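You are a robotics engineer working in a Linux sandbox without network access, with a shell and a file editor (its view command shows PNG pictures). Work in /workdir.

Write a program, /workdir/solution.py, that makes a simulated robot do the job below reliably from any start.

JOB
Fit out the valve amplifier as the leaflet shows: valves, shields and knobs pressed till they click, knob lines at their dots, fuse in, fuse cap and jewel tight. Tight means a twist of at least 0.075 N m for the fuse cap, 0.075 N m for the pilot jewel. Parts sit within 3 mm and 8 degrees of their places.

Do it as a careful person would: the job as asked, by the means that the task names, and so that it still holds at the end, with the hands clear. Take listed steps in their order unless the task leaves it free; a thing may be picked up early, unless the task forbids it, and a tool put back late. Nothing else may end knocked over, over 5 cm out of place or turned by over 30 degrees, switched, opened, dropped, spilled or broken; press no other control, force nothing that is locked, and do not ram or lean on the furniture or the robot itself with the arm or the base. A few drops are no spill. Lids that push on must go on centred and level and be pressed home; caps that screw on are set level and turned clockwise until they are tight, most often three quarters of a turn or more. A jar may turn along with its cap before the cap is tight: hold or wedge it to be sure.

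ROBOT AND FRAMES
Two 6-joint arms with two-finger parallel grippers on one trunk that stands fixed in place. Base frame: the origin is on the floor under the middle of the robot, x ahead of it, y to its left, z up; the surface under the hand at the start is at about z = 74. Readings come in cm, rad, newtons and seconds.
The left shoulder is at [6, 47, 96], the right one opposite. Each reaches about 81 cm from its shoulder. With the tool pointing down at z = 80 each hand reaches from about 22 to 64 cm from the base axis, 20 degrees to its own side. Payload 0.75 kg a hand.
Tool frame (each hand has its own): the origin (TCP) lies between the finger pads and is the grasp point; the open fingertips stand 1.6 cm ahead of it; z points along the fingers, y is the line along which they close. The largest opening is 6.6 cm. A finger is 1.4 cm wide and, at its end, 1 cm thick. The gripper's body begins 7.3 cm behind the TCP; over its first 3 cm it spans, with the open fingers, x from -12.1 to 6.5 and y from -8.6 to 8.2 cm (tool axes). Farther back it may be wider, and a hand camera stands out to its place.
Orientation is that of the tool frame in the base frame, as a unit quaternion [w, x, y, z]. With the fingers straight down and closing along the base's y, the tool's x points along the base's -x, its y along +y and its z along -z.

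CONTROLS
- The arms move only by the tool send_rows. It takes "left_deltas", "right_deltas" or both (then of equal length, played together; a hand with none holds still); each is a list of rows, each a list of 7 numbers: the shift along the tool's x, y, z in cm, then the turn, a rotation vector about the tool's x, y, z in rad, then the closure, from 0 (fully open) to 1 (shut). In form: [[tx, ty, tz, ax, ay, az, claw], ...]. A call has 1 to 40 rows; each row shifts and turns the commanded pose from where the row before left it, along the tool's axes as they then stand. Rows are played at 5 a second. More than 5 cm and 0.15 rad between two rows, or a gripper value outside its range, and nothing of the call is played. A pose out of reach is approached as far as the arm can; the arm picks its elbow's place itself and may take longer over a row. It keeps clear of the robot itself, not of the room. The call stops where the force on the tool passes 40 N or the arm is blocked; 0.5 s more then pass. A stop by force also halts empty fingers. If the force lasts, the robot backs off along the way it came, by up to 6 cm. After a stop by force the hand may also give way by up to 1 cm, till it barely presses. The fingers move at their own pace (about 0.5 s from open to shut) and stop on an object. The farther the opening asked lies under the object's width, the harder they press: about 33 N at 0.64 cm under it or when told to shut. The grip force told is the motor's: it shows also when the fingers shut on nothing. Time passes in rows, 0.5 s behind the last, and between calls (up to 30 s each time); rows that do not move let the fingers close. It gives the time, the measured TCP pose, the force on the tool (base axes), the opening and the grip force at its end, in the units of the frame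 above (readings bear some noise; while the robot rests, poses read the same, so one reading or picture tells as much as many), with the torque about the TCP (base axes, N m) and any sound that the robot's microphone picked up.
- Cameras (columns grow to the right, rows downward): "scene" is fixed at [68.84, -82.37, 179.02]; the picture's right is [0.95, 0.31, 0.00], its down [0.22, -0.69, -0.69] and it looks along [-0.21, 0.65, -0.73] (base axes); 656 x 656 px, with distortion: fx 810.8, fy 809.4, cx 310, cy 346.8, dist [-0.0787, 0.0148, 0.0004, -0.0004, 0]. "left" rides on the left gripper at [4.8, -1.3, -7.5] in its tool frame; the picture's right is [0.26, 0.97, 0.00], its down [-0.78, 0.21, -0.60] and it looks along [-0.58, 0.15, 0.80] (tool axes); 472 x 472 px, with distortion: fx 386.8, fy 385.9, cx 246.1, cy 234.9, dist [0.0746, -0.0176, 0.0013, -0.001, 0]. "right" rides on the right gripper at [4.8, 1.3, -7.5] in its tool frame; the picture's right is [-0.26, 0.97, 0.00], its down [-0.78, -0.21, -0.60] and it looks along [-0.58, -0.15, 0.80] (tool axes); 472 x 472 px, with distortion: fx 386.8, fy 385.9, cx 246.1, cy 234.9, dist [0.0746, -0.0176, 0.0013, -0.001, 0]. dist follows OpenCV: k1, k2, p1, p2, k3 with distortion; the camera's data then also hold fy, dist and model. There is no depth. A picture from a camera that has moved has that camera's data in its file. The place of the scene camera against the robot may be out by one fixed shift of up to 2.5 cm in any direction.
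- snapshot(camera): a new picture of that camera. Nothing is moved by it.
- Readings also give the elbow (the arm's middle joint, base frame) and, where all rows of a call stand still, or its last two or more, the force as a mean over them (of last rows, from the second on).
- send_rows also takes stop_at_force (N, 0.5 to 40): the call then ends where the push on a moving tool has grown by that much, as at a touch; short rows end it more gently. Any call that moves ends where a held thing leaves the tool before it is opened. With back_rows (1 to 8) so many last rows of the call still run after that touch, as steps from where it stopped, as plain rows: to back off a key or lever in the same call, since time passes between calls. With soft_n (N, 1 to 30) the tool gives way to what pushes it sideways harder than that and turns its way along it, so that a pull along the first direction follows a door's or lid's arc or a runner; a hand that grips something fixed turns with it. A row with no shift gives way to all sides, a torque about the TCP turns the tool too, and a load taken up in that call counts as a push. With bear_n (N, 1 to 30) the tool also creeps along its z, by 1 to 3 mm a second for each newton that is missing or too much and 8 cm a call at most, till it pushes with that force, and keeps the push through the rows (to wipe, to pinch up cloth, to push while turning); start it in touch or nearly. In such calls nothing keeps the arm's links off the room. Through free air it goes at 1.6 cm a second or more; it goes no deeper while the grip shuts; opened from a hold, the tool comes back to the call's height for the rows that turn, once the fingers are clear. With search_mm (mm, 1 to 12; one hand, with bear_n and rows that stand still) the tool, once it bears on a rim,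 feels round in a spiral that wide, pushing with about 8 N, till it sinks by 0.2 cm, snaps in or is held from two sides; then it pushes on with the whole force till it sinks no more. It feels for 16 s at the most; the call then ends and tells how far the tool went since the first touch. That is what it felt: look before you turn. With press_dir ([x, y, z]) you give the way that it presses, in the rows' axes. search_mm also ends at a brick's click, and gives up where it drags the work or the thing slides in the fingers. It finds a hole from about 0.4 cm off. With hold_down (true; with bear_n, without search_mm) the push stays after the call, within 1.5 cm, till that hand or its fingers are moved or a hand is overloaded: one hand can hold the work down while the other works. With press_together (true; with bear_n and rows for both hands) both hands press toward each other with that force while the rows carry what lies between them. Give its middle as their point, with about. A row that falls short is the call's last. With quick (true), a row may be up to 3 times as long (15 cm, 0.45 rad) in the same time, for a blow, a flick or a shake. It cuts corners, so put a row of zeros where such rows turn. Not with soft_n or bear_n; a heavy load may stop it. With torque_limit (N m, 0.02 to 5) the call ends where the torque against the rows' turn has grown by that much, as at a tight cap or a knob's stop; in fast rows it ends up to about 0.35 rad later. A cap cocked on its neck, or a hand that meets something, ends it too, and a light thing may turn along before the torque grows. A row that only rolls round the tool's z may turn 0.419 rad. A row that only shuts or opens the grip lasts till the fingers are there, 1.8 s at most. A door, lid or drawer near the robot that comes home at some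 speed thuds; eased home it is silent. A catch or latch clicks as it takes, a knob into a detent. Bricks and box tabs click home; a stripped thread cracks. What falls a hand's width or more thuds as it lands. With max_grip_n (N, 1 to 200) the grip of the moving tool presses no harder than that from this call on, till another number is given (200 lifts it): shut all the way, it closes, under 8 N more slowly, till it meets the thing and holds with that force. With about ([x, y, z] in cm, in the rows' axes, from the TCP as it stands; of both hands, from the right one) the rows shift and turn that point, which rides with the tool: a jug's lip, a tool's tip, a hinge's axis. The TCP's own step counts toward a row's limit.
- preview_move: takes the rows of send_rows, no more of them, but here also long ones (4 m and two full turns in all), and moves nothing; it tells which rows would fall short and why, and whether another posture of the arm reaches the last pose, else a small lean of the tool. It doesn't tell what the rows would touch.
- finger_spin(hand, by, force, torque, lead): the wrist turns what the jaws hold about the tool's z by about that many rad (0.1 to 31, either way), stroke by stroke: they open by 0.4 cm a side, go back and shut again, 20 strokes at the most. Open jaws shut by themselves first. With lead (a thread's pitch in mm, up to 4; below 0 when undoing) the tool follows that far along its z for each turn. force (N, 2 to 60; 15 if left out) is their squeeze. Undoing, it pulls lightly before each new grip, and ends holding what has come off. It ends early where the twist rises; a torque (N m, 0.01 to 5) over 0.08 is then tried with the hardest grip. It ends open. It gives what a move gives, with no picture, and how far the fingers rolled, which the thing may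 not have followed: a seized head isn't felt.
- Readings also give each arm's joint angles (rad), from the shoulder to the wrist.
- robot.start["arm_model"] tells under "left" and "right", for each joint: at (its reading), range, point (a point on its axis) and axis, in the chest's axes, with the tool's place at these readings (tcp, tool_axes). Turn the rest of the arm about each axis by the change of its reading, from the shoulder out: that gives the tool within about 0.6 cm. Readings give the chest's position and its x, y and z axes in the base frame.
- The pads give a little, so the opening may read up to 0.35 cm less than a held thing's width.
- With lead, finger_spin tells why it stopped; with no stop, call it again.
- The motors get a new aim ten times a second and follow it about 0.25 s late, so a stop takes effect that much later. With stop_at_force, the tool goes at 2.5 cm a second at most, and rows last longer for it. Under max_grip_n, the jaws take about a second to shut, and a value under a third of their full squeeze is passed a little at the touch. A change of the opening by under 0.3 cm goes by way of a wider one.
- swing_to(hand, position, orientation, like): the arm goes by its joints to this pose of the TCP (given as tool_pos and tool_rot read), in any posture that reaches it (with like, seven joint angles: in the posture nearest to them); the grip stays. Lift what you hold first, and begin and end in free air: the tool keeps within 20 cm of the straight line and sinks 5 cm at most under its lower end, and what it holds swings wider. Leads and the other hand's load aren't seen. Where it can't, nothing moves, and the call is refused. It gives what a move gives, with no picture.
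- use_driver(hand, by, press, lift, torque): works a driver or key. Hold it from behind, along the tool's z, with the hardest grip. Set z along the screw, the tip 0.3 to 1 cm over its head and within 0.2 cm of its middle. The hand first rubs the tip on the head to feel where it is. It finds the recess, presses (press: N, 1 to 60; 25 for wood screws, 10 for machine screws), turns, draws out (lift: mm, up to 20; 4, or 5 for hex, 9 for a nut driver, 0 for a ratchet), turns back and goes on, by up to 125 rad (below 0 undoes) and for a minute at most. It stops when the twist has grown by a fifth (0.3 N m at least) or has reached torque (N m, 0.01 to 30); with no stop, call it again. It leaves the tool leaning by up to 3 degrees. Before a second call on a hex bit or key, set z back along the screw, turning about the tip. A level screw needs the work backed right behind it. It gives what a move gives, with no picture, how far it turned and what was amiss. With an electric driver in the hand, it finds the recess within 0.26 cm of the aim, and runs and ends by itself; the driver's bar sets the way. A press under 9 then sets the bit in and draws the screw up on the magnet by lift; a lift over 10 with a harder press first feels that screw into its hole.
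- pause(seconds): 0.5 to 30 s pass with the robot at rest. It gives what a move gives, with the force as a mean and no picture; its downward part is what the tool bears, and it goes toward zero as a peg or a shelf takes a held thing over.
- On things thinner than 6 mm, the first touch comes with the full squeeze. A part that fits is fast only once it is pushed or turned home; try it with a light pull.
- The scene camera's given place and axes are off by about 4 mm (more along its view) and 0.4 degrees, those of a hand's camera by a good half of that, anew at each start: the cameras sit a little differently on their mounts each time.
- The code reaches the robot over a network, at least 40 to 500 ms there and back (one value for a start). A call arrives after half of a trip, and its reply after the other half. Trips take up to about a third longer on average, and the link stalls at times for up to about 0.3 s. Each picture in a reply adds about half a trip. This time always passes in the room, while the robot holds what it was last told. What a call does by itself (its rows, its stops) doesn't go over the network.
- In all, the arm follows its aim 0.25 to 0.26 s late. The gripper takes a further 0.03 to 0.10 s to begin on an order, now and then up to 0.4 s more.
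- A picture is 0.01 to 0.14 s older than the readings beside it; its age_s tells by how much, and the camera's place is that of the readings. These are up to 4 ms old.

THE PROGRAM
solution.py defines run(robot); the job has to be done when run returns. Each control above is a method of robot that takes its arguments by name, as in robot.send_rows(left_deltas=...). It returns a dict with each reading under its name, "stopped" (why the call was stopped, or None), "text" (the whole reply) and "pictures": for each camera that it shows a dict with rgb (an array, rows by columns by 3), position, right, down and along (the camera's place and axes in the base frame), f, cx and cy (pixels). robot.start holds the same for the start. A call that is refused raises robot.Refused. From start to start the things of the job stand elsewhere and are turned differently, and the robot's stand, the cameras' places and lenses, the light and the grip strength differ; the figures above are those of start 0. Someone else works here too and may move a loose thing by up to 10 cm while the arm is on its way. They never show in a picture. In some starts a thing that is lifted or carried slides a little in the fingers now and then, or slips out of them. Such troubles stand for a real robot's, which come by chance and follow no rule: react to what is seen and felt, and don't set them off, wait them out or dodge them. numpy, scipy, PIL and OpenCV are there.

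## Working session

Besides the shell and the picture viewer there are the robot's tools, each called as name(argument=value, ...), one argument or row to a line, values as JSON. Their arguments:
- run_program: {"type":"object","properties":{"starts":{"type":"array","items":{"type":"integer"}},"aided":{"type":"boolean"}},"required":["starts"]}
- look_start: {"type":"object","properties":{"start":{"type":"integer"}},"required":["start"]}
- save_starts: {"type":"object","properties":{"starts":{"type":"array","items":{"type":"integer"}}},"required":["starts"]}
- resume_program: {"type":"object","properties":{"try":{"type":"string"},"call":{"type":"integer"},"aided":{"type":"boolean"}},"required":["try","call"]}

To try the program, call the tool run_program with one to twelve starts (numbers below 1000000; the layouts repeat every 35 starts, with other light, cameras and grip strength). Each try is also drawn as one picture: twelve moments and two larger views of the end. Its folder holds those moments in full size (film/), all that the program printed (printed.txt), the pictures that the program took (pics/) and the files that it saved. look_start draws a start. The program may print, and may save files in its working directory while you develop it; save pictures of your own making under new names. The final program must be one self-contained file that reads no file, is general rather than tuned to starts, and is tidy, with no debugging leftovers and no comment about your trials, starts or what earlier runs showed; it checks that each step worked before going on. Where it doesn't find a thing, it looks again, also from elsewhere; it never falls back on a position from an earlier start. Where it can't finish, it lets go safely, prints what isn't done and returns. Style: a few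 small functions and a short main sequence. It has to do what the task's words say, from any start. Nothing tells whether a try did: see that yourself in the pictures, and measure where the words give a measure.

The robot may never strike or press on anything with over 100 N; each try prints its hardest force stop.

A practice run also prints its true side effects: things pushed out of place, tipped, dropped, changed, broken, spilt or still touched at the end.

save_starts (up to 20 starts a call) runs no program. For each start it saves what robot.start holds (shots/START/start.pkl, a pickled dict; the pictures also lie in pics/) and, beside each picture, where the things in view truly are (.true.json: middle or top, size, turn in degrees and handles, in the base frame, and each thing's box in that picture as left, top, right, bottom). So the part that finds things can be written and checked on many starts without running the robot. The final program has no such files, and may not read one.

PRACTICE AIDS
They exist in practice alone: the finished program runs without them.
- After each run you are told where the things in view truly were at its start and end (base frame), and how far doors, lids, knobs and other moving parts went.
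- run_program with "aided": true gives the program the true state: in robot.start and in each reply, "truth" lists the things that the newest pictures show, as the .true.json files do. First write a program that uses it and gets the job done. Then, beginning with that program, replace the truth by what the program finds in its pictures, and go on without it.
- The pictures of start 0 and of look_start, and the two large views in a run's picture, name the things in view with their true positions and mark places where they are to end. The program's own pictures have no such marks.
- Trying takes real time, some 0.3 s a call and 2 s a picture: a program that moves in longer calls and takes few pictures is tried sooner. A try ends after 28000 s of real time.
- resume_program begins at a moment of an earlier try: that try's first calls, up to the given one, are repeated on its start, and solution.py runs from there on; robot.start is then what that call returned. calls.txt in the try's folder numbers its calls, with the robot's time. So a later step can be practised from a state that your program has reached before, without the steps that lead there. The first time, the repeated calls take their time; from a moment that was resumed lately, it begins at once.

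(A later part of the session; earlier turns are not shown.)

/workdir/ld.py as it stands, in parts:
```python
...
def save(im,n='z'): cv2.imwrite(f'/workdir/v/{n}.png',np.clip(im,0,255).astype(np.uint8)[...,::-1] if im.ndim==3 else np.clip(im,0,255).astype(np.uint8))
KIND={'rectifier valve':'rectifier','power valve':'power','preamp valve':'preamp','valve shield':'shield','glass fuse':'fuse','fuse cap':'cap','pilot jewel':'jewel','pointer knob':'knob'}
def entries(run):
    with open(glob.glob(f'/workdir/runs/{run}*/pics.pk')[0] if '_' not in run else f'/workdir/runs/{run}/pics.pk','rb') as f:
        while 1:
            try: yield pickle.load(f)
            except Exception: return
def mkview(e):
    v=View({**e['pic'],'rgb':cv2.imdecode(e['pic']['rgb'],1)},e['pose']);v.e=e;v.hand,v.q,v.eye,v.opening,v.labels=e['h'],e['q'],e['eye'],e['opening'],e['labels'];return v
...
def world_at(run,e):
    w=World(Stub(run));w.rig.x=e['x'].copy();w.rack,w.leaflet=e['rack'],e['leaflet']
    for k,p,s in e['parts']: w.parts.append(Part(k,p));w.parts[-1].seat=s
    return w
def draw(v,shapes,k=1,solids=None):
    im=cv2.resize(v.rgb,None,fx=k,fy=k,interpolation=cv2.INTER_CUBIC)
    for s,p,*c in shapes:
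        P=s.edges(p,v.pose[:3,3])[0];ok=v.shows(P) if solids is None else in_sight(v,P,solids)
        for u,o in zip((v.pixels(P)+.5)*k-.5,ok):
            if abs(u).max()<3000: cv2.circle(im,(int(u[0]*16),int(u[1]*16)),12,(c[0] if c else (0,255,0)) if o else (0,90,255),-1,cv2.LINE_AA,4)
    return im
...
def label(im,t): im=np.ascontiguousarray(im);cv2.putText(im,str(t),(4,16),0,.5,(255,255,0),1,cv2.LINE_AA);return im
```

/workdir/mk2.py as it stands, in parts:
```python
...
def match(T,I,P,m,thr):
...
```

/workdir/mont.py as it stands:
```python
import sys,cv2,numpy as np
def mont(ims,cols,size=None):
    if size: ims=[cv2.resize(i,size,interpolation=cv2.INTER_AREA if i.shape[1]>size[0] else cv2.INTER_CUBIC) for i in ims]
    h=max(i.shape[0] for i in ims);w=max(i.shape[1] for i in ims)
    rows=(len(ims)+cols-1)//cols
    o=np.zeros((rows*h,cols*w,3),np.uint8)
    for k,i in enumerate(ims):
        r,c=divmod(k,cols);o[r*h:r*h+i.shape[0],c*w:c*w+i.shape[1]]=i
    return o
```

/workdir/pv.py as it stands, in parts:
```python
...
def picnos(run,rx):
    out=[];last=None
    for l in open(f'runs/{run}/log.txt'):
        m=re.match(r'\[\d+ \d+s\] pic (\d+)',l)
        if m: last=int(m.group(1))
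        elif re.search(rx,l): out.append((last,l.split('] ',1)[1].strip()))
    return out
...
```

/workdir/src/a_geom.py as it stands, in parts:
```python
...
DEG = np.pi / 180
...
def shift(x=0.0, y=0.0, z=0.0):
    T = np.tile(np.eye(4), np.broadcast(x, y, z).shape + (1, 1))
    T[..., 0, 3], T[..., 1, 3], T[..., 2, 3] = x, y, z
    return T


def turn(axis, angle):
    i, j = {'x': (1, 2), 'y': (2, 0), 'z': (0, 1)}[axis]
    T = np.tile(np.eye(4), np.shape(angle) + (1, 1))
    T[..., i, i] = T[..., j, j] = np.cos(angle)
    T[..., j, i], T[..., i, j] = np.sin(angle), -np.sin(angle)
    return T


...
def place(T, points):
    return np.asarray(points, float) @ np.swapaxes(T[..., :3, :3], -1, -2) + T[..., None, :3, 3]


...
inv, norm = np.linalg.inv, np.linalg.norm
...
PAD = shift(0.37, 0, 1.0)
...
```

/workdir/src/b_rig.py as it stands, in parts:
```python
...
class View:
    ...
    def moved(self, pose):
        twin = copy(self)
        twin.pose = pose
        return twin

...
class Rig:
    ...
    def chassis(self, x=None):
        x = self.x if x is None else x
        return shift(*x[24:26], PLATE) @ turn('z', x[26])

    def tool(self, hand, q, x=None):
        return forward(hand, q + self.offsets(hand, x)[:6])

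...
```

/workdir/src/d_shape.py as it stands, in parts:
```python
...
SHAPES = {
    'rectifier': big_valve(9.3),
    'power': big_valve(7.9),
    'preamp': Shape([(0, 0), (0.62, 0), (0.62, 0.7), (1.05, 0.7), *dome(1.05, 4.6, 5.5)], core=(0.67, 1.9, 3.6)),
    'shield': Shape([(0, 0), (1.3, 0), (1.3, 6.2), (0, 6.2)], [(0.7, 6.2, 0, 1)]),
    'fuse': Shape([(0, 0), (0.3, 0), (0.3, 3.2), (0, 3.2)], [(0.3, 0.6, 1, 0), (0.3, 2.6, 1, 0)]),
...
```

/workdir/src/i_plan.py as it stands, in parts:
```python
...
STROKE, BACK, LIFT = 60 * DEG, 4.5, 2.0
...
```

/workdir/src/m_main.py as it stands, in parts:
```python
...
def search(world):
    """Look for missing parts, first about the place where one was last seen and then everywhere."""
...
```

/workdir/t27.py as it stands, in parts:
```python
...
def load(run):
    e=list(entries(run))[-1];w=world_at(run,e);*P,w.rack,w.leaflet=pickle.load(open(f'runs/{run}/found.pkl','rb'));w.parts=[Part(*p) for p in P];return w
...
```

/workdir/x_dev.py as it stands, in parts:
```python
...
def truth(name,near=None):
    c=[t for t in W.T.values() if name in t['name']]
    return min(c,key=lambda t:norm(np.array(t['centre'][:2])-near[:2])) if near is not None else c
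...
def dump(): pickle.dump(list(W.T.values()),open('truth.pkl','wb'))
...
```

```bash
cd /workdir; cat src/k_seat.py src/m_main.py x_dev.py e15.py; cat ed.py ld.py pv.py lg.py
```

```text
# ---------------------------------------------------------------- fitting the parts

PUSHES = {'rectifier': (9, 21), 'power': (9, 21), 'preamp': (12, 21), 'shield': (6, 15), 'knob': (6, 15)}  # N
SPOTS = grid(*[np.arange(-12, 13) * 0.03] * 2, [0])  # where a seat may be, about where it is thought to be
THREAD, TIGHT = 17, 0.17  # full strokes that a thread is long; the torque, in N m, that is beyond the joints' friction


def entry_yaw(world, arm, seat):
    """The yaw at which the held part goes on: a knob's line toward its dot, a screw ready for its first stroke."""
    def best(liking=0.0):
        return best_grasp(world, arm, arm.part, world.seat(seat), arm.hold, True, liking) @ arm.hold

    if seat.kind != 'knob':
        return best() @ turn('z', STROKE / 2 * (seat.kind in SCREWED))
    view, _ = hover(world, arm, world.seat(seat) @ best(5 * abs(wrap(ANGLES))), 2.5)
    line, clear = knob_line(view, view.pose @ inv(view.eye) @ arm.hold)
    LOG('line %d %.2f' % (line / DEG, clear))  #DBG
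    arm.hold = arm.hold @ turn('z', line * (clear > 0.4))
    return best(5 * abs(wrap(ANGLES)) + 2 * (ANGLES > 0))


def stroke(arm, axis, tool, start, end, force=0.0, **options):
    """Turn a tool pose about an upright axis from one angle to another; False if the hand was stopped."""
    angles = np.linspace(start, end, 2 + int(abs(end - start) / 0.1))[1:]
    path = arm.joints(axis @ turn('z', angles) @ inv(axis) @ tool)
    return arm.follow([q + arm.push(q, force) for q in path], 1.5, False, **options)


def thread_caught(arm, axis):
    """Give a cap its first stroke and try it with a light pull."""
    stroke(arm, axis, arm.pose, 0.0, -STROKE, 3.0)
    aim, height = arm.aim, arm.pose[2, 3]
    arm.send([arm.joints(shift(z=0.4) @ arm.pose) + arm.lag[0] * (np.arange(6) == 1) - arm.push(arm.q, 3.0)], 2)
    risen = arm.pose[2, 3] - height
    LOG('pull %.2f' % risen)  #DBG
    arm.send([aim])
    return risen < 0.25 and arm.holding


def insert(world, arm, seat):
    """Bring the held part over its seat and push it in; if it lands on the rim, try the likeliest other spot."""
    part, rim, yaw = arm.part, seat.rim - seat.foot, entry_yaw(world, arm, seat)
    over, arm.heard = SHAPES['preamp'].height + 0.2 if seat.kind == 'shield' else rim, ''
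    odds, height, drift, astray = np.exp(-(norm(SPOTS, axis=1) / 0.19) ** 2), rim, np.zeros(3), 0
    for k in range(24):
        if k % 8 == 0 or height < rim - 0.3:
            _, tool = hover(world, arm, world.seat(seat) @ yaw, over + 0.9)
            arm.settle(shift(z=over + 0.4) @ tool, 0.07, 3)
        spot = SPOTS[(np.exp(-(norm(SPOTS - SPOTS[:, None], axis=-1) / 0.09) ** 2) @ odds).argmax()] - drift
        aim = shift(*spot) @ tool
        arm.line(shift(z=rim + 0.4) @ aim, 0.6)
        arm.settle(shift(z=rim + 0.35) @ aim, 0.06, 3)
        x, y, height = lower(arm, aim, rim, *PUSHES.get(seat.kind, (3, 3)))
        LOG('peck', k, '%.0f,%.0f,%.0f' % (10 * (spot[0] + x), 10 * (spot[1] + y), 10 * height), arm.heard)  #DBG
        if arm.clicked or (seat.kind == 'fuse' and height < 0.6) or (
                seat.kind in SCREWED and height < rim - 0.15 and thread_caught(arm, world.seat(seat))):
            part.pose, part.seat = world.seat(seat), seat
            return let_go(arm)
        odds *= 1 - 0.85 * np.exp(-(norm(SPOTS - spot - [x, y, 0], axis=1) / 0.08) ** 2)
        drift, astray = 0.6 * drift + 0.4 * np.clip([x, y, 0], -0.2, 0.2), astray + (height < rim - 0.5)
        if not (arm.holding and arm.line(shift(z=rim + 0.4 - height) @ arm.pose, 0.6)) or astray > 3:
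            break
    raise Trouble(f'the {part.kind} did not go in')


def take_hold(world, part):
    """The arm that best turns a seated part, brought before it, and the tool's pose in the middle of a stroke."""
    holds = all_holds(part.kind)
    holds = holds[holds[:, 2, 2] < -0.35]
    costs = np.array([grasp_costs(world, arm, part, part.pose, holds, True, True) for arm in world.arms.values()])
    costs = costs + maximum_filter1d(costs, 3, mode='wrap').clip(max=50)
    if costs.min() == np.inf:
        raise Trouble(f'no room to turn the {part.kind}')
    hand, hold, yaw = np.unravel_index(costs.argmin(), costs.shape)
    arm, tool = list(world.arms.values())[hand], part.pose @ YAWS[yaw] @ inv(holds[hold])
    travel(world, arm, tool @ shift(z=-BACK), open_width(part))
    drift = arm.pose @ arm.rig.eye(arm.hand) @ inv(arm.look().pose)
    if not arm.line(drift @ tool):
        raise Trouble('the hand met something')
    arm.part, arm.hold, arm.heard = part, holds[hold], 'snap'
    return arm, drift @ part.pose, drift @ tool


def twist(arm, axis, tool, angle, squeeze=200):
    """Grip a seated part and turn it by one stroke; gives the torque that it held against that."""
    now = inv(axis) @ arm.pose @ inv(tool) @ axis
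    stroke(arm, axis, tool, np.arctan2(now[1, 0], now[0, 0]), -angle / 2)
    arm.settle(axis @ turn('z', -angle / 2) @ inv(axis) @ tool, 0.1, 3)
    arm.grip(max_grip_n=squeeze)
    if not arm.holding:
        raise Trouble(f'the fingers missed the {arm.part.kind}')
    before=arm.pose  #DBG
    stroke(arm, axis, tool, -angle / 2, angle / 2, 3.0, rest=2)
    torque = arm.reply[arm.hand + '_wrist_torque'][2]
    p1,o1=arm.pose,arm.opening  #DBG
    if not arm.clicked:
        press_again(arm, axis @ turn('z', angle / 2) @ inv(axis) @ tool)
    arm.grip(open_width(arm.part))
    W.tw.append('%d:%d%s' % (norm(gap(before, p1)[3:]) / DEG, 100*(torque - arm.reply[arm.hand + '_wrist_torque'][2]), '' if o1>1.5 else 'X'))  #DBG
    return torque - arm.reply[arm.hand + '_wrist_torque'][2]


def press_again(arm, tool):
    """Seat a knob that has popped off its catch."""
    for lift in (0.0, 0.3, 0.5):
        arm.settle(shift(z=lift) @ tool, 0.1, 2)
        lower(arm, tool, 1.0, 15, 15)
        LOG('again', lift, arm.heard)  #DBG
        if arm.clicked:
            return
    arm.line(shift(z=LIFT) @ tool, 0.6)
    arm.part.seat = arm.part.pose = None
    raise Trouble('the knob came off')


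def tighten(world, part):
    """Screw a cap down in long strokes, then in short ones till it holds against the fingers."""
    arm, axis, tool = take_hold(world, part)
    torques = [0.0, 0.0]
    while len(torques) < 34:
        torques.append(twist(arm, axis, tool, -STROKE if part.strokes < THREAD else -STROKE / 2))
        part.strokes += 1
        if part.strokes > THREAD and np.median(torques[-3:]) > TIGHT:
            LOG('twists', *W.tw); W.tw = []  #DBG
            return let_go(arm)
    LOG('twists', *W.tw); W.tw = []  #DBG
    raise Trouble(f'the {part.kind} does not come tight')


def point_at_dot(world, part):
    views = []
    for _ in range(6):
        views = [look_at(world, part.middle, 18, views)]
        if views[0] is None:
            break
        line, clear = knob_line(views[0], fit(part.shape, part.pose, views, part.pose, [0.1, 0.1, 0.05, 0, 0, 0])[0])
        LOG('dot %.0f %.2f' % (line / DEG, clear), views[-1].labels, true_yaw(part))  #DBG
        if clear > 0.4 and abs(line) < 4.5 * DEG:
            return
        if clear > 0.4:
            arm, axis, tool = take_hold(world, part)
            count = 1 + int(abs(line) / (35 * DEG))
            for _ in range(count):
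                twist(arm, axis, tool, -line / count, 12)
            LOG('twists', *W.tw, arm.heard); W.tw = []  #DBG
            let_go(arm)
    raise Trouble('the knob does not point at its dot')


# ---------------------------------------------------------------- the job

def explore(world):
    views = find_chassis(world)[-1:] + calibrate(world, 'right', 5) + calibrate(world, 'left', 4)
    for x, y in ((-26, 14), (-30, 0), (-20, 20), (-26, -8)):
        views += filter(None, [look_at(world, (world.rig.chassis() @ shift(x, y, -4))[:3, 3], 30)])
    find_furniture(world, views)
    spots = bench(world, 0.33)
    survey(world, spots[spots[:, 2] < PLATE], 29, views)


def check_chassis(world):
    """Find the chassis anew, since work on it may have shifted it."""
    rig, before = world.rig, world.rig.chassis()
    rig.spread[24:, 24:] += np.diag([0.6, 0.6, 0.04]) ** 2
    view = look_at(world, (before @ shift(-2, -4))[:3, 3], 25, (), ['right'], True)
    if not (view and view.labels):
        rig.spread[24:, 24:] += np.diag([3, 3, 0.2]) ** 2
        find_chassis(world)
    LOG('chassis', (gap(before, rig.chassis()) * [10, 10, 10, 57, 57, 57])[[0, 1, 5]].round(1))  #DBG
    for part in world.parts:
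        if part.seat:
            part.pose = world.seat(part.seat)


def search(world):
    """Look for missing parts, first about the place where one was last seen and then everywhere."""
    spots = bench(world, 0.33)
    if world.lost_at is not None:
        survey(world, spots[norm((spots - world.lost_at)[:, :2], axis=1) < 13], 24)
    survey(world, spots, 22)
    world.lost_at = None
    LOG('searched', dict(missing(world)), [(p.kind, round(p.score, 2), miss(world, p)) for p in world.parts[-2:]])  #DBG


def choose_part(world, seat):
    """The loose part that is easiest to get into a seat, with whatever stood in its way moved aside."""
    if not world.loose(seat.kind):
        raise Trouble(f'no loose {seat.kind} was found')
    part = min(world.loose(seat.kind), key=lambda part: pick_costs(world, part).min())
    for _ in range(3):
        other = blocker(world, part)
        if other:
            LOG('aside', other.kind)  #DBG
            arm, hold, stop = plan_aside(world, other, part.middle)
            pick(world, arm, other, hold)
            set_down(world, arm, [stop])
    return part


def fetch(world, seat):
    """Get a part of the right kind into a seat, by way of other places and the other hand if need be."""
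    part = choose_part(world, seat)
    for _ in range(5):
        cost, arm, hold, stop = plan(world, part, seat)
        if cost == np.inf:
            raise Trouble(f'no way to take the {part.kind} to its seat')
        upright_knob = stop is None and part.kind == 'knob' and part.pose[2, 2] > 0.5
        pick(world, arm, part, *knob_hold(world, arm, part, seat) if upright_knob else [hold])
        if stop is None:
            return insert(world, arm, seat)
        set_down(world, arm, [stop])
    raise Trouble(f'the {part.kind} did not get to its seat')


def fill(world, seat):
    """Fit one part, starting afresh after a mishap; False if it can't be done."""
    for attempt in range(5):
        try:
            if attempt:
                empty_hands(world)
                check_chassis(world)
            if missing(world) and (world.lost_at is not None or not world.loose(seat.kind)):
                search(world)
            if not world.seated(seat):
                fetch(world, seat)
            if seat.kind in SCREWED:
                tighten(world, world.seated(seat))
                check_chassis(world)
            if seat.kind == 'knob':
                point_at_dot(world, world.seated(seat))
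            return True
        except Trouble as trouble:
            print(f'{trouble}; trying again')
            LOG('TROUBLE', trouble)  #DBG
            if 'no way to' in str(trouble) or W.n > 1900: break  #DBG
    return False


import pickle,time,os
np.set_printoptions(linewidth=220,suppress=True,precision=2)
_f=None
def LOG(*a):
    global _f
    _f=_f or open('log.txt','w');print('[%d %.0fs]'%(W.n,time.process_time()),*a,file=_f,flush=True)
class W:
    tw=[];n=0;T={};pics=0;last=None;world=None
    def __init__(s,r): s.r=r;s.start=r.start;s.Refused=r.Refused;s.note(r.start);pickle.dump(r.start,open('start.pkl','wb'))
    def note(s,r):
        if r.get('truth'): W.last=r['truth']
        for t in r.get('truth',[]): W.T[(t['name'],tuple(t['centre']))]=t
    def __getattr__(s,k):
        f=getattr(s.r,k)
        def g(**kw):
            r=f(**kw);W.n+=1;s.note(r)
            if r.get('stopped') and 'torque grew' not in r['stopped']: LOG('STOP',r['stopped'][:200])
            if r.get('heard'): LOG('HEARD',r['heard'])
            return r
        return g
def note_picture(a,picture,view,tag=''):
    w=W.world
    with open('pics.pk','ab') as f: pickle.dump(dict(tag=tag,h=a.hand,pic={**picture,'rgb':cv2.imencode('.png',picture['rgb'])[1]},pose=view.pose,q=view.q,x=a.rig.x.copy(),eye=view.eye,opening=a.opening,truth=W.last,n=W.n,labels=view.labels,
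        held=a.part and (a.part.kind,a.hold),parts=[(p.kind,p.pose,p.seat and tuple(p.seat)) for p in w.parts],rack=w.rack,leaflet=w.leaflet),f)
    LOG('pic',W.pics,a.hand,view.pose[:3,3].round(0),a.q.round(1),view.labels,getattr(view,'shot',np.zeros(0)).round(1));W.pics+=1
def truth(name,near=None):
    c=[t for t in W.T.values() if name in t['name']]
    return min(c,key=lambda t:norm(np.array(t['centre'][:2])-near[:2])) if near is not None else c
def now(name,near):
    c=[t for t in W.last or [] if name in t['name']]
    return min(c,key=lambda t:norm(np.array(t['centre'])-near)) if c else None
def dump(): pickle.dump(list(W.T.values()),open('truth.pkl','wb'))
NAME={'rectifier':'rectifier','power':'power valve','preamp':'preamp','shield':'shield','fuse':'glass fuse','cap':'fuse cap','jewel':'jewel','knob':'knob'}
def to_true(world):
    ch=truth('chassis')
    return shift(*ch[0]['centre'])@turn('z',ch[0]['yaw']*DEG)@inv(world.rig.chassis()) if ch else np.eye(4)
def miss(world,part,pose=None,local=False):
    pose=to_true(world)@(part.pose if pose is None else pose);m=(pose@shift(z=part.shape.height/2))[:3,3];t=now(NAME[part.kind],m)
    if not t or norm(m-t['centre'])>2: return None
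    e=(m-t['centre'])*10
    return 'e%.0f,%.0f,%.0f'%tuple(pose[:3,:3].T@e if local else e)+' t%.0f/%s'%(np.arccos(pose[2,2].clip(-1,1))/DEG,t.get('tilt'))
def save_state(world,name):
    pickle.dump(dict(x=world.rig.x,spread=world.rig.spread,mount=world.rig.mount,rack=world.rack,leaflet=world.leaflet,parts=[(p.kind,p.pose,p.seat and tuple(p.seat)) for p in world.parts],T=W.T,
        arms={h:(a.lag,a.aim,a.claw) for h,a in world.arms.items()}),open(name+'.ck','wb'));LOG('CHECKPOINT',name)
def load_state(world,f):
    d=pickle.load(open(f,'rb'));r=world.rig;r.x,r.spread,r.mount,world.rack,world.leaflet=d['x'],d['spread'],d['mount'],d['rack'],d['leaflet'];W.T.update(d['T'])
    for k,p,s,*t in d['parts']: world.parts.append(Part(k,p));world.parts[-1].seat=Seat(*s) if s else None;world.parts[-1].score=0
    for h,a in world.arms.items(): a.lag,a.aim,a.claw=d['arms'][h]
def trace():
    import traceback;LOG('EXC'," ".join(l for l in traceback.format_exc().split("\n")[-9:] if "^^" not in l and "~~" not in l)[-420:])
def resumed(robot,run,name):
    robot=W(robot);here=robot.start;robot.start=pickle.load(open(f'/workdir/runs/{run}/start.pkl','rb'));pickle.dump(robot.start,open('start.pkl','wb'));W.world=world=World(robot)
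    for a in world.arms.values(): a.note(here);a.heard=''
    load_state(world,f'/workdir/runs/{run}/{name}.ck');return world
def true_yaw(part):
    t,ch=now('knob',part.middle),now('chassis',part.middle)
    return 'true %d'%((t['yaw']-ch['yaw']+180)%360-180) if t and ch and norm(t['centre']-part.middle)<2 else ''
def run(robot):
    robot=W(robot);W.world=world=World(robot)
    try:
        explore(world);LOG('found',dict(missing(world)),[(p.kind[:3],round(float(p.score),2)) for p in world.parts[-4:]]);save_state(world,'s')
        for i,seat in enumerate(SEATS):
            LOG('=====',i,seat.kind)
            if not fill(world,seat):
                LOG('FAILED');W.fails=getattr(W,'fails',0)+1
                if W.fails>1 or W.n>1500 or any(a.part for a in world.arms.values()): break
            save_state(world,'s%d'%i)
        for arm in world.arms.values(): go(world,arm,home_pose(arm.hand))
        W.last=robot.snapshot(camera='scene').get('truth');LOG('END')
    except Exception: trace()
    finally: dump()
import re
def sub(f,old,new,n=1):
    f='/workdir/src/'+f+'.py';s=open(f).read();assert s.count(old)>=1,(f,old);assert n==0 or s.count(old)==n,(f,old,s.count(old));open(f,'w').write(s.replace(old,new))
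def redef(f,name,new):
    """replace a top-level function (or a method if name starts with a dot)"""
    f='/workdir/src/'+f+'.py';s=open(f).read();ind='    ' if name[0]=='.' else '';name=name.lstrip('.')
    m=re.search(r'^%sdef %s\(.*?(?=\n\n+%s[^ \n]|\n\n+[^ \n]|\n*\Z)'%(ind,name,ind),s,re.S|re.M);assert m,(f,name)
    open(f,'w').write(s[:m.start()]+new.strip('\n')+s[m.end():])
import glob,pickle,sys,time,os
for f in sorted(glob.glob('/workdir/src/[a-y]_*.py')): exec(compile(open(f).read(),f,'exec'))
np.set_printoptions(linewidth=200,suppress=True,precision=2)
from mont import mont
def LOG(*a): print(*a,end=" ")
def save(im,n='z'): cv2.imwrite(f'/workdir/v/{n}.png',np.clip(im,0,255).astype(np.uint8)[...,::-1] if im.ndim==3 else np.clip(im,0,255).astype(np.uint8))
KIND={'rectifier valve':'rectifier','power valve':'power','preamp valve':'preamp','valve shield':'shield','glass fuse':'fuse','fuse cap':'cap','pilot jewel':'jewel','pointer knob':'knob'}
def entries(run):
    with open(glob.glob(f'/workdir/runs/{run}*/pics.pk')[0] if '_' not in run else f'/workdir/runs/{run}/pics.pk','rb') as f:
        while 1:
            try: yield pickle.load(f)
            except Exception: return
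def mkview(e):
    v=View({**e['pic'],'rgb':cv2.imdecode(e['pic']['rgb'],1)},e['pose']);v.e=e;v.hand,v.q,v.eye,v.opening,v.labels=e['h'],e['q'],e['eye'],e['opening'],e['labels'];return v
class Stub:
    def __init__(s,run): s.start=pickle.load(open(f'/workdir/runs/{run}/start.pkl','rb'))
def world_at(run,e):
    w=World(Stub(run));w.rig.x=e['x'].copy();w.rack,w.leaflet=e['rack'],e['leaflet']
    for k,p,s in e['parts']: w.parts.append(Part(k,p));w.parts[-1].seat=s
    return w
def draw(v,shapes,k=1,solids=None):
    im=cv2.resize(v.rgb,None,fx=k,fy=k,interpolation=cv2.INTER_CUBIC)
    for s,p,*c in shapes:
        P=s.edges(p,v.pose[:3,3])[0];ok=v.shows(P) if solids is None else in_sight(v,P,solids)
        for u,o in zip((v.pixels(P)+.5)*k-.5,ok):
            if abs(u).max()<3000: cv2.circle(im,(int(u[0]*16),int(u[1]*16)),12,(c[0] if c else (0,255,0)) if o else (0,90,255),-1,cv2.LINE_AA,4)
    return im
def crop(v,c,half,out=280,shapes=(),img=None):
    uv=v.pixels(np.array([c]))[0];r=half*v.lens[0,0]/norm(v.pose[:3,3]-c);k=out/2/r
    im=cv2.warpAffine(np.float32(v.rgb if img is None else img),np.array([[k,0,out/2-k*uv[0]],[0,k,out/2-k*uv[1]]]),(out,out),flags=cv2.INTER_CUBIC)
    im=np.clip(im*(240/max(30,np.percentile(im,99.5))),0,255).astype(np.uint8)
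    if im.ndim==2: im=np.dstack([im]*3)
    for s,p,*col in shapes:
        P=s.edges(p,v.pose[:3,3])[0]
        for u,o in zip((v.pixels(P)-uv)*k+out/2,v.shows(P)):
            if abs(u).max()<3000: cv2.circle(im,(int(u[0]*16),int(u[1]*16)),14,(col[0] if col else (0,255,0)) if o else (0,90,255),-1,cv2.LINE_AA,4)
    return im
def label(im,t): im=np.ascontiguousarray(im);cv2.putText(im,str(t),(4,16),0,.5,(255,255,0),1,cv2.LINE_AA);return im
from ld import *
import re
def picnos(run,rx):
    out=[];last=None
    for l in open(f'runs/{run}/log.txt'):
        m=re.match(r'\[\d+ \d+s\] pic (\d+)',l)
        if m: last=int(m.group(1))
        elif re.search(rx,l): out.append((last,l.split('] ',1)[1].strip()))
    return out
_c={}
def ent(run,i):
    if run not in _c: _c.clear();_c[run]=list(entries(run))
    return _c[run][i]
def tool_of(run,e):
    w=world_at(run,e);return w,w.rig.tool(e['h'],e['q'])
def show(run,i,half=7,out=330):
    e=ent(run,i);v=mkview(e);w,T=tool_of(run,e);v=v.moved(T@e['eye'])
    if e['held']: sh=[(SHAPES[e['held'][0]],T@e['held'][1])];c=(T@PAD)[:3,3]
    else:
        c=(T@shift(z=BACK)@PAD)[:3,3];p=min((p for p in w.parts if p.pose is not None),key=lambda p:norm(p.middle-c));sh=[(p.shape,p.pose)]
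    im=draw(v,sh,1);return label(cv2.resize(im,(out,out),interpolation=cv2.INTER_AREA),'%s %d'%(run[4:],i))
if __name__=='__main__':
    ims=[]
    for a in sys.argv[1:]:
        run,rx,*k=a.split('@');P=picnos(run,rx);k=eval(k[0]) if k else [0]
        for j in k: print(run,P[j]);ims.append(show(run,P[j][0],out=420))
    while len(ims)%4: ims.append(ims[0]*0)
    save(np.vstack([np.hstack(ims[i:i+4]) for i in range(0,len(ims),4)]))
import sys,re,glob
for d in sorted(glob.glob('/workdir/runs/%s*'%sys.argv[1])) if '_' not in sys.argv[1] else ['/workdir/runs/'+sys.argv[1]]:
    rows=[''];n=0
    for l in open(d+'/log.txt'):
        m=re.match(r'\[(\d+) (\d+)s\] (.*)',l);t=m.group(3) if m else l.rstrip()
        if m: n,cpu=m.group(1),m.group(2)
        if re.match(r'pic |  f |CHECKP|HEARD (snap|pop)$',t): continue
        t=re.sub(r'STOP stopped in row (\d+) \((.)\w+ hand\): the (held thing|force|arm)[^;]*',r'STOP\1\2 \3',t);t=re.sub(r'^(leads .*|chassis \[ ?(-?0\.\d? *){3}\])$','',t);t=re.sub(r'(searched .*?) \[.*, \((.*)\)\]',r'\1 \2',t).replace('is no longer where it was','GONE')
        if not t: continue
        t=re.sub(r' +',' ',t).replace('. ',' ').replace('.]',']').replace('[ ','[').replace('-0 ','0 ').replace('-0]','0]').replace('-0,','0,').replace('np.float64','').replace('sight 0','S').replace('hold 0','H').replace('peck ','p').replace('route ','').replace('; the commanded pose is now the measured one','').replace(' None','')
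        if t.startswith('grip') and len(sys.argv)<4: continue
        if t.startswith('====='): rows.append('%s@%s'%(t[6:],n))
        else: rows[-1]+=' | '+t
    print('##',d[14:],n,'calls',cpu,'s')
    mode=sys.argv[2] if len(sys.argv)>2 else 'odd'
    for r in rows:
        if mode=='all' or re.search(mode if mode!='odd' else r'TROUBLE|FAILED|EXC|STOP|HEARD|p[3-9] |S\.1|H\.[01]|found \{\'',r): print(r[:1500])
```

```bash
cd /workdir; ls runs | tail -15; cat > st.py <<'E'
import sys,re,glob,numpy as np,collections as C
P=C.defaultdict(list);H=C.defaultdict(list);S=C.defaultdict(list);T=C.Counter();N=C.defaultdict(list)
for d in sorted(sum([glob.glob('/workdir/runs/%s_*'%a) for a in sys.argv[1:]],[])):
    kind='';t0=0
    for l in open(d+'/log.txt'):
        m=re.match(r'\[(\d+) (\d+)s\] (.*)',l)
        if not m: continue
        t=m.group(3)
        if t.startswith('====='):
            if kind: N[kind].append(int(m.group(1))-t0)
            kind=t.split()[2];t0=int(m.group(1));P[kind].append(0)
        if t.startswith('peck'): P[kind][-1]+=1
        e=re.search(r'e(-?\d+),(-?\d+),(-?\d+) t',t)
        if t.startswith('hold') and e: H[kind].append([float(t.split()[1]),*map(int,e.groups())])
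        if t.startswith('sight') and e: S[kind].append([float(t.split()[1]),*map(int,e.groups())])
        if t.startswith('TROUBLE'): T[t[8:]]+=1
for k in P:
    h,s=np.array(H[k]).reshape(-1,4),np.array(S[k]).reshape(-1,4)
    f=lambda a:'n%d sc%.2f xy50/90 %.1f/%.1f >4:%d'%(len(a),np.median(a[:,0]),*np.percentile(np.hypot(a[:,1],a[:,2]),[50,90]),(np.linalg.norm(a[:,1:],axis=1)>4.5).sum()) if len(a) else ''
    print(k,'calls',int(np.median(N[k] or [0])),'| H',f(h),'| S',f(s),'\n   pecks',*sorted(P[k]))
for t,n in T.most_common(): print(n,t)
E
python st.py 036
```

```text
034_start33
035_start1
036_start1
036_start11
036_start14
036_start16
036_start20
036_start24
036_start28
036_start29
036_start33
036_start4
036_start5
036_start7
mock_1
rectifier calls 55 | H n27 sc0.29 xy50/90 1.4/5.0 >4:7 | S n27 sc0.33 xy50/90 2.2/5.2 >4:6 
   pecks 0 1 1 1 1 1 1 1 1 1 1 2
power calls 55 | H n42 sc0.31 xy50/90 1.2/3.0 >4:2 | S n49 sc0.39 xy50/90 3.0/4.5 >4:7 
   pecks 1 1 1 1 1 1 1 1 1 1 1 1 1 1 1 1 1 1 1 1 1 3
preamp calls 33 | H n40 sc0.39 xy50/90 1.0/4.3 >4:3 | S n48 sc0.39 xy50/90 2.1/5.0 >4:9 
   pecks 0 0 1 1 1 1 1 1 1 1 1 1 1 1 1 1 1 1 1 1 1 1 1 1 1 1 1 1 1 1 1 4 4
shield calls 59 | H n87 sc0.28 xy50/90 2.2/8.6 >4:39 | S n58 sc0.30 xy50/90 3.0/8.5 >4:16 
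   pecks 0 1 1 1 1 1 1 1 1 1 1 2 2 2 3 3 4 4 4 5 5 6 7 9 11 13 14 15 27 28
fuse calls 41 | H n17 sc0.43 xy50/90 2.0/4.4 >4:5 | S n13 sc0.39 xy50/90 1.4/5.4 >4:3 
   pecks 1 1 1 1 1 2 3 14 14
cap calls 187 | H  | S n1 sc0.51 xy50/90 3.0/3.0 >4:0 
   pecks 1 1 2 2 2 3 7 9 37
jewel calls 189 | H  | S  
   pecks 1 1 1 1 1 1 2 3 5
knob calls 44 | H n69 sc0.41 xy50/90 1.4/17.6 >4:25 | S n30 sc0.39 xy50/90 2.2/16.7 >4:5 
   pecks 1 1 1 1 1 1 1 1 1 1 1 1 1 1 1 1 1 1 1 2 2 2 2 2 2 2 2 2 2 5 18 22
9 the cap is in the way and cannot be moved
8 the knob does not point at its dot
7 the preamp is no longer where it was
6 the rectifier is no longer where it was
6 something is in the way of the shield
5 the knob came off
5 the shield did not go in
5 something is in the way of the power
4 the arm was stopped on its way
4 no loose cap was found
4 the shield is no longer where it was
4 the fingers missed the jewel
3 the fingers missed the cap
3 the jewel is no longer where it was
2 no way to take the cap to its seat
2 the fingers missed the knob
2 the jewel does not come tight
1 the fingers missed the preamp
1 the knob did not go in
1 the knob is no longer where it was
1 the fingers missed the rectifier
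1 the fuse did not go in
1 the jewel did not come up
1 the jewel did not go in
1 the fingers missed the power
1 the cap did not go in
1 the fingers missed the shield
1 no way to take the shield to its seat
1 the fingers missed the fuse
1 the power is no longer where it was
1 the preamp did not go in
```

```bash
cd /workdir; python lg.py $(ls runs | grep '^036.*_29$' || ls runs | grep '^036' | grep 29) all | cut -c1-700; ls -la runs/036*/pics.pk
```

```text
## 036_start29 1763 calls 274 s
 | found {} [('pow', 0.26), ('pre', 0.25), ('pre', 0.25), ('pre', 0.22)]
0 rectifier@54 | 11.8 l60/7.6 | 7.5 l30/5.0>r38/7.6 | S.24 [2 -2 -1] e5,-2,-1 t0/0 | down [7 -2 0] lean 0 | H.32 [1 -3 0] e1,2,1 t1/1 L0 | 4.4 r38/7.6 | S.39 [0 1 0] e2,1,1 t0/0 | H.43 [-1 -1 0] e-1,0,1 t0/1 L0 | p0 -2,0,1 snap
1 power@104 | 7.8 l0/5.2>r45/4.2 | S.33 [-1 0 1] e5,0,2 t0/0 | down [-6 -7 0] lean 0 | H.30 [-1 1 0] e3,1,0 t1/1 L0 | 5.3 r45/4.2 | S.44 [0 1 2] e3,2,2 t0/0 | H.37 [0 -2 -1] e0,1,1 t1/1 L0 | p0 -1,0,2 snap
2 power@156 | 10.1 l-105/4.2L>r-52/6.2 | S.04 [-10 -3 0] | TROUBLE the power GONE | searched {} 'power', (0.45), 'e6,-2,1 t90/92' | 15.2 l135/2.2L>r45/6.2 | S.35 [1 1 -1] e7,-1,0 t90/92 | down [-6 -7 1] lean 0 | STOP15l held thing | TROUBLE the arm was stopped on its way | searched {} 'power', (0.22), 'e5,-4,-7 t90/107' | 9.8 l-90/4.2L>r-52/6.2 | S.25 [-1 4 1] e4,0,-7 t90/107 | down [-4 -5 1] lean 0 | H.34 [0 -2 -15] e1,-1,-4 t106/107 L0 | 6.0 r-52/6.2 | S.37 [-5 5 2] e1,2,1 t90/92 | S.43 [2 1 1] e3,3,1 t90/92 | H.30 [1 -2 -1] e-2,0,1 t1/1 L3 | p0 0,-2,1 snap
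3 preamp@266 | 5.7 l0/3.0>r22/3.0 | S.36 [0 -1 0] e5,1,-1 t0/0 | down [-5 -12 0] lean 0 | H.36 [1 -3 0] e2,3,0 t0/0 L0 | 3.2 r22/3.0 | S.48 [0 0 0] e3,3,1 t0/0 | H.44 [0 -3 0] e0,0,2 t0/1 L0 | p0 -1,0,1 snap
4 preamp@319 | 6.0 l0/3.9>r22/3.0 | S.42 [0 -1 0] e3,1,1 t0/0 | down [-5 -12 0] lean 0 | H.34 [-1 -1 1] e-3,3,0 t1/1 L0 | 3.5 r22/3.0 | S.50 [-1 1 1] e2,2,2 t0/0 | H.40 [1 -2 0] e1,0,1 t1/1 L2 | p0 -1,0,1 snap
5 preamp@375 | 9.1 r52/3.9 | 6.4 l15/3.9>r30/3.0 | S.35 [-1 -1 1] e3,0,2 t0/0 | down [-6 -7 0] lean 0 | H.35 [-1 0 0] e-2,4,1 t1/1 L0 | 3.8 r30/3.0 | S.40 [0 1 0] e4,3,1 t0/0 | H.41 [-1 -2 1] e0,0,0 t0/1 L0 | p0 -2,0,-1 snap
6 shield@434 | 5.8 l0/5.3>r22/3.4 | S.31 [-2 0 0] e3,0,2 t0/0 | down [-5 -12 0] lean 0 | H.25 [-1 2 2] e2,4,-1 t1/1 L0 | 3.3 r22/3.4 | S.31 [0 0 0] e4,3,0 t0/0 | H.27 [0 -1 1] e0,1,0 t1/0 L0 | p0 0,1,0 snap
7 shield@484 | 6.1 l0/3.4>r30/3.4 | S.23 [-2 -2 1] e4,0,0 t0/0 | down [-6 -7 0] lean 0 | H.28 [0 -1 -1] e2,3,1 t2/1 L0 | 3.6 r30/3.4 | S.28 [2 1 1] e5,4,1 t0/0 | H.31 [0 -2 1] e0,0,0 t1/1 L0 | p0 0,1,0 snap
8 shield@536 | 6.7 l15/5.3>r30/3.4 | S.30 [-3 1 0] e2,-1,2 t0/0 | down [-6 -7 0] lean 0 | H.22 [-2 2 0] e4,4,-1 t1/1 L0 | 4.1 r30/3.4 | S.29 [0 2 0] e5,5,0 t0/0 | H.36 [1 -3 1] e0,1,1 t1/0 L0 | p0 -1,0,8  | p1 0,-1,8  | p2 2,2,8  | p3 0,1,0 snap
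9 fuse@624 | 6.1 r38/2.6 | S.55 [0 3 0] e4,4,0 t0/0 | H.38 [-1 -1 0] e-2,2,1 t1/4 L0 | p0 1,0,17  | p1 0,1,18  | p2 -1,1,18  | p3 -1,-2,18  | p4 0,-1,18  | p5 1,0,18  | p6 -1,1,18  | p7 -1,0,18  | H.55 [0 0 1] e-1,2,1 t1/0 L0 | p8 1,0,18  | p9 1,-1,18  | p10 -2,0,18  | p11 3,0,18  | p12 -1,-1,18  | p13 1,1,-4 
10 cap@786 | 6.0 r45/1.2 | S.53 [-2 1 0] | H.32 [2 -1 1] L0 | p0 0,2,5  | pull 0.05 | twists 60:16 60:13 60:39 60:47 60:11 60:8 60:0 60:14 60:47 60:9 60:0 60:22 60:8 60:16 59:-1 60:3 59:35 29:40
11 jewel@942 | 5.2 r22/0.9 | S.33 [0 0 -1] | H.32 [1 -2 -2] L0 | p0 0,0,9  | p1 0,1,3  | pull 0.05 | TROUBLE the fingers missed the jewel | STOP2r held thing | TROUBLE the fingers missed the jewel | twists 60:1 60:5 59:-3 59:9 59:6 59:0 59:4 59:1 59:-1 59:9 59:1 59:-3 59:1 59:3 59:5 59:0 58:27 28:31
12 knob@1146 | 13.1 r22/1.1 | 6.0 l0/1.1>r0/1.1 | S.39 [0 0 0] e1,0,1 t0/0 | down [2 -18 -2] lean 0 | H.42 [0 0 -2] e0,0,0 t2/0 L0 | 3.1 r0/1.1 | S.39 [1 -1 1] e0,-1,2 t0/0 | H.39 [1 -1 -1] e1,0,1 t1/1 L2 | line 11 1.33 | H.42 [0 -1 -1] e1,0,2 t1/1 L4 | p0 -1,1,11  | p1 0,-1,2 snap | dot -2 1.00 7 true -8
13 knob@1219 | 5.3 r38/1.1 | S.34 [0 1 0] e1,1,1 t0/0 | H.31 [0 -3 1] e-1,0,1 t2/2 L3 | line 1 0.78 | H.38 [1 -1 1] e1,1,1 t1/2 L3 | p0 1,0,10  | p1 0,-1,1 snap | dot -41 0.92 7 true -46 | twists 20:1 20:-2 snap | dot -22 1.14 13 true -16 | again 0.0 snappopsnap | twists 22:1 snappopsnap | dot 5 0.98 7 true 0 | again 0.0 snappopsnap | twists 4:6 snappopsnap | dot -12 1.18 13 true -5 | twists 11:-5 snap | dot 9 0.97 7 true 4 | twists 8:3 snap | dot -8 1.13 13 true -4 | twists 7:-3 snap | TROUBLE the knob does not point at its dot | dot -1 1.00 10 true 3
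14 knob@1385 | 4.2 r22/1.1 | S.34 [0 0 -1] e2,1,0 t0/0 | H.41 [0 -2 1] e0,1,0 t1/1 L4 | line -17 0.01 | H.41 [0 0 0] e0,1,0 t0/2 L3 | p0 0,0,0 snap | dot -5 0.91 9 true -7 | again 0.0 snappopsnap | twists 5:-16 snappopsnap | dot -10 1.32 10 true -4 | twists 10:-6 snap | dot 6 0.89 9 true 4 | again 0.0 snappopsnap | twists 5:0 snappopsnap | dot -7 1.31 10 true -2 | again 0.0 snappopsnap | twists 7:-12 snappopsnap | dot 6 0.89 9 true 4 | twists 5:3 snap | dot -5 1.32 10 true -1 | twists 5:-7 snap | TROUBLE the knob does not point at its dot | dot -1 0.97 8 true 1
15 knob@1534 | 3.6 r15/1.1 | S.45 [-2 0 0] e-2,0,1 t0/0 | H.43 [0 -1 3] e0,1,0 t2/1 L3 | line 3 0.31 | H.45 [0 0 1] e1,1,0 t0/3 L2 | p0 0,0,0 snap | dot 5 0.98 7 true 6 | twists 4:1 snap | dot -2 1.26 7 true 2
16 knob@1589 | 4.3 r22/1.1 | S.36 [1 1 0] e1,0,0 t0/0 | H.33 [1 -2 1] e0,1,0 t1/0 L2 | line 8 0.04 | H.37 [0 1 0] e0,2,0 t1/2 L2 | p0 0,-4,10  | p1 0,0,0 snap | dot 5 0.93 7 true 5 | STOP2r held thing | TROUBLE the fingers missed the knob | dot 7 0.88 6 true 5 | twists 6:13 snap | dot -6 1.26 5 true -1 | twists 6:-2 snap | dot 10 0.98 10 true 4 | twists 10:11 snap | dot -7 1.29 5 true -3 | twists 7:3 snap | dot 9 0.97 10 true 3 | twists 8:3 snappopsnap | dot -9 1.25 5 true -4 | twists 9:0 snap | TROUBLE the knob does not point at its dot | dot 0 0.94 7 true -2 | END
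-rw-r--r-- 1 agent agent 39781429 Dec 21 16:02 runs/036_start11/pics.pk
-rw-r--r-- 1 agent agent 36282563 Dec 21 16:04 runs/036_start14/pics.pk
-rw-r--r-- 1 agent agent 30116527 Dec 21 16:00 runs/036_start16/pics.pk
-rw-r--r-- 1 agent agent 29949471 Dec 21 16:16 runs/036_start20/pics.pk
-rw-r--r-- 1 agent agent 33780438 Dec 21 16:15 runs/036_start28/pics.pk
-rw-r--r-- 1 agent agent 31884139 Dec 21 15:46 runs/036_start4/pics.pk
-rw-r--r-- 1 agent agent 26716129 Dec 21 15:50 runs/036_start5/pics.pk
-rw-r--r-- 1 agent agent  8291129 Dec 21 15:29 runs/036_start7/pics.pk
```

```bash
cd /workdir; export OMP_NUM_THREADS=1; cat > t60.py <<'E'
from pv import *
# collect all sight / hold pictures into one compact benchmark
out=[]
for run in sorted(os.listdir('runs')):
    if not (run[:3] in sys.argv[1:] and os.path.exists(f'runs/{run}/pics.pk')): continue
    E=list(entries(run))
    tr=pickle.load(open(f'runs/{run}/truth.pkl','rb'))
    for i,t in picnos(run,r'\] (hold|sight|dot|line) '):
        if i>=len(E): continue
        e=dict(E[i]);e['log']=t;e['run']=run;e['i']=i;e['what']=t.split()[0];e['ch0']=[t for t in tr if 'chassis' in t['name']][0]
        if e['what']!='line': out.append(e)
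    print(run,len(out))
    pickle.dump(out,open(f'/tmp/b_{run}.pk','wb'));out=[]
E
python t60.py 036; python - <<'E'
import pickle
b=pickle.load(open('/tmp/b_036_start5.pk','rb'))
e=[e for e in b if e['what']=='hold'][12]
print(e['log'],e['held'][0]);
for t in e['truth'][:16]: print({k:v for k,v in t.items() if k not in('box',)})
E
```

```text
036_start11 87
036_start14 68
036_start16 60
036_start20 71
036_start28 68
036_start4 23
036_start5 47
036_start7 6
hold 0.27 [ 4. -3. -1.] e1,8,-1 t1/15 L0 preamp
{'name': 'amplifier chassis', 'centre': [61.0, -13.7, 79.7], 'size': [28.0, 18.0, 11.4], 'yaw': -47.0, 'tilt': 0, 'foot_top_z': [74.0, 85.4]}
{'name': 'glass fuse', 'centre': [42.4, 5.7, 76.0], 'size': [0.6, 0.6, 3.2], 'yaw': -45.0, 'tilt': 0, 'foot_top_z': [74.4, 77.6]}
{'name': 'rectifier valve', 'centre': [62.4, -6.8, 84.5], 'size': [3.2, 3.2, 9.3], 'yaw': -100.0, 'tilt': 2, 'foot_top_z': [79.8, 89.2]}
{'name': 'power valve', 'centre': [69.1, -13.8, 83.7], 'size': [3.2, 3.2, 7.9], 'yaw': 21.0, 'tilt': 1, 'foot_top_z': [79.7, 87.7]}
{'name': 'power valve', 'centre': [65.8, -10.4, 83.7], 'size': [3.2, 3.2, 7.9], 'yaw': -77.0, 'tilt': 2, 'foot_top_z': [79.7, 87.7]}
{'name': 'preamp valve', 'centre': [58.2, -10.5, 82.7], 'size': [2.1, 2.1, 5.5], 'yaw': -32.0, 'tilt': 4, 'foot_top_z': [79.9, 85.5]}
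{'name': 'valve shield', 'centre': [42.3, 23.9, 77.1], 'size': [2.7, 2.7, 6.2], 'yaw': 122.0, 'tilt': 0, 'foot_top_z': [74.0, 80.2]}
{'name': 'preamp valve', 'centre': [63.0, -15.7, 82.7], 'size': [2.1, 2.1, 5.5], 'yaw': -76.0, 'tilt': 3, 'foot_top_z': [79.9, 85.5]}
{'name': 'valve shield', 'centre': [49.1, 12.5, 78.7], 'size': [2.7, 2.7, 6.2], 'yaw': -45.0, 'tilt': 0, 'foot_top_z': [75.6, 81.8]}
{'name': 'preamp valve', 'centre': [38.7, 12.1, 79.7], 'size': [2.1, 2.1, 5.5], 'yaw': -18.0, 'tilt': 15, 'foot_top_z': [76.7, 82.7]}
{'name': 'valve shield', 'centre': [53.1, 8.6, 78.7], 'size': [2.7, 2.7, 6.2], 'yaw': -45.0, 'tilt': 0, 'foot_top_z': [75.6, 81.8]}
{'name': 'pointer knob', 'centre': [31.7, 3.0, 76.4], 'size': [2.2, 2.2, 1.7], 'yaw': -45.0, 'tilt': 0, 'foot_top_z': [75.6, 77.3]}
{'name': 'pointer knob', 'centre': [32.9, -4.2, 74.8], 'size': [2.2, 2.2, 1.7], 'yaw': 168.0, 'tilt': 0, 'foot_top_z': [74.0, 75.7]}
{'name': 'pointer knob', 'centre': [37.8, -8.4, 74.8], 'size': [2.2, 2.2, 1.7], 'yaw': 166.0, 'tilt': 0, 'foot_top_z': [74.0, 75.7]}
{'name': 'pointer knob', 'centre': [35.1, 6.4, 76.4], 'size': [2.2, 2.2, 1.7], 'yaw': -45.0, 'tilt': 0, 'foot_top_z': [75.6, 77.3]}
{'name': 'pointer knob', 'centre': [39.0, 2.5, 76.4], 'size': [2.2, 2.2, 1.7], 'yaw': -45.0, 'tilt': 0, 'foot_top_z': [75.6, 77.3]}
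```

```bash
cd /workdir; export OMP_NUM_THREADS=1; cat > bm.py <<'E'
from ld import *
import re
NAME={v:k for k,v in KIND.items()}
def bench_items(what,kinds=None,pat='*'):
    for f in sorted(glob.glob(f'/tmp/b_{pat}.pk')):
        for e in pickle.load(open(f,'rb')):
            if e['what']!=what: continue
            w=world_at(e['run'],e);T=w.rig.tool(e['h'],e['q'])
            if what=='hold': kind=e['held'][0];part=None
            else:
                c=(T@shift(z=BACK)@PAD)[:3,3] if what=='sight' else e['pose'][:3,3]+18*e['pose'][:3,2]
                part=min((p for p in w.parts if p.pose is not None and (what=='sight')==(not p.seat)),key=lambda p:norm(p.middle-c));kind=part.kind
            if kinds and kind not in kinds: continue
            ch=[t for t in e['truth'] if 'chassis' in t['name']];ch=e['ch0']
            M=w.rig.chassis()@inv(shift(*ch['centre'])@turn('z',ch['yaw']*DEG))
            mid=(e['pose']@inv(e['eye'])@e['held'][1]@shift(z=SHAPES[kind].height/2))[:3,3] if what=='hold' else part.middle
            c=[(norm(place(M,[t['centre']])[0]-mid),k) for k,t in enumerate(e['truth']) if NAME[kind] in t['name']]
            t=e['truth'][min(c)[1]] if c and min(c)[0]<3 else None
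            yield e,w,T,kind,part,t,(place(M,[t['centre']])[0] if t else None)
def tile(ims,n=5):
    while len(ims)%n: ims.append(ims[0]*0)
    return np.vstack([np.hstack(ims[i:i+n]) for i in range(0,len(ims),n)])
E
cat > t61.py <<'E'
from bm import *
ims=[]
for kind in ['shield','preamp','cap','fuse','knob']:
    L=list(bench_items('hold',[kind]));L=L[::max(1,len(L)//4)][:4]
    for e,w,T,kind,part,t,c in L:
        v=mkview(e).moved(e['eye']);ims.append(label(cv2.resize(draw(v,[(SHAPES[kind],e['held'][1])]),(380,380),interpolation=cv2.INTER_AREA),e['run'][9:]+' '+e['log'][:28]))
save(tile(ims,4))
E
python t61.py
```

```text
(no output)
```

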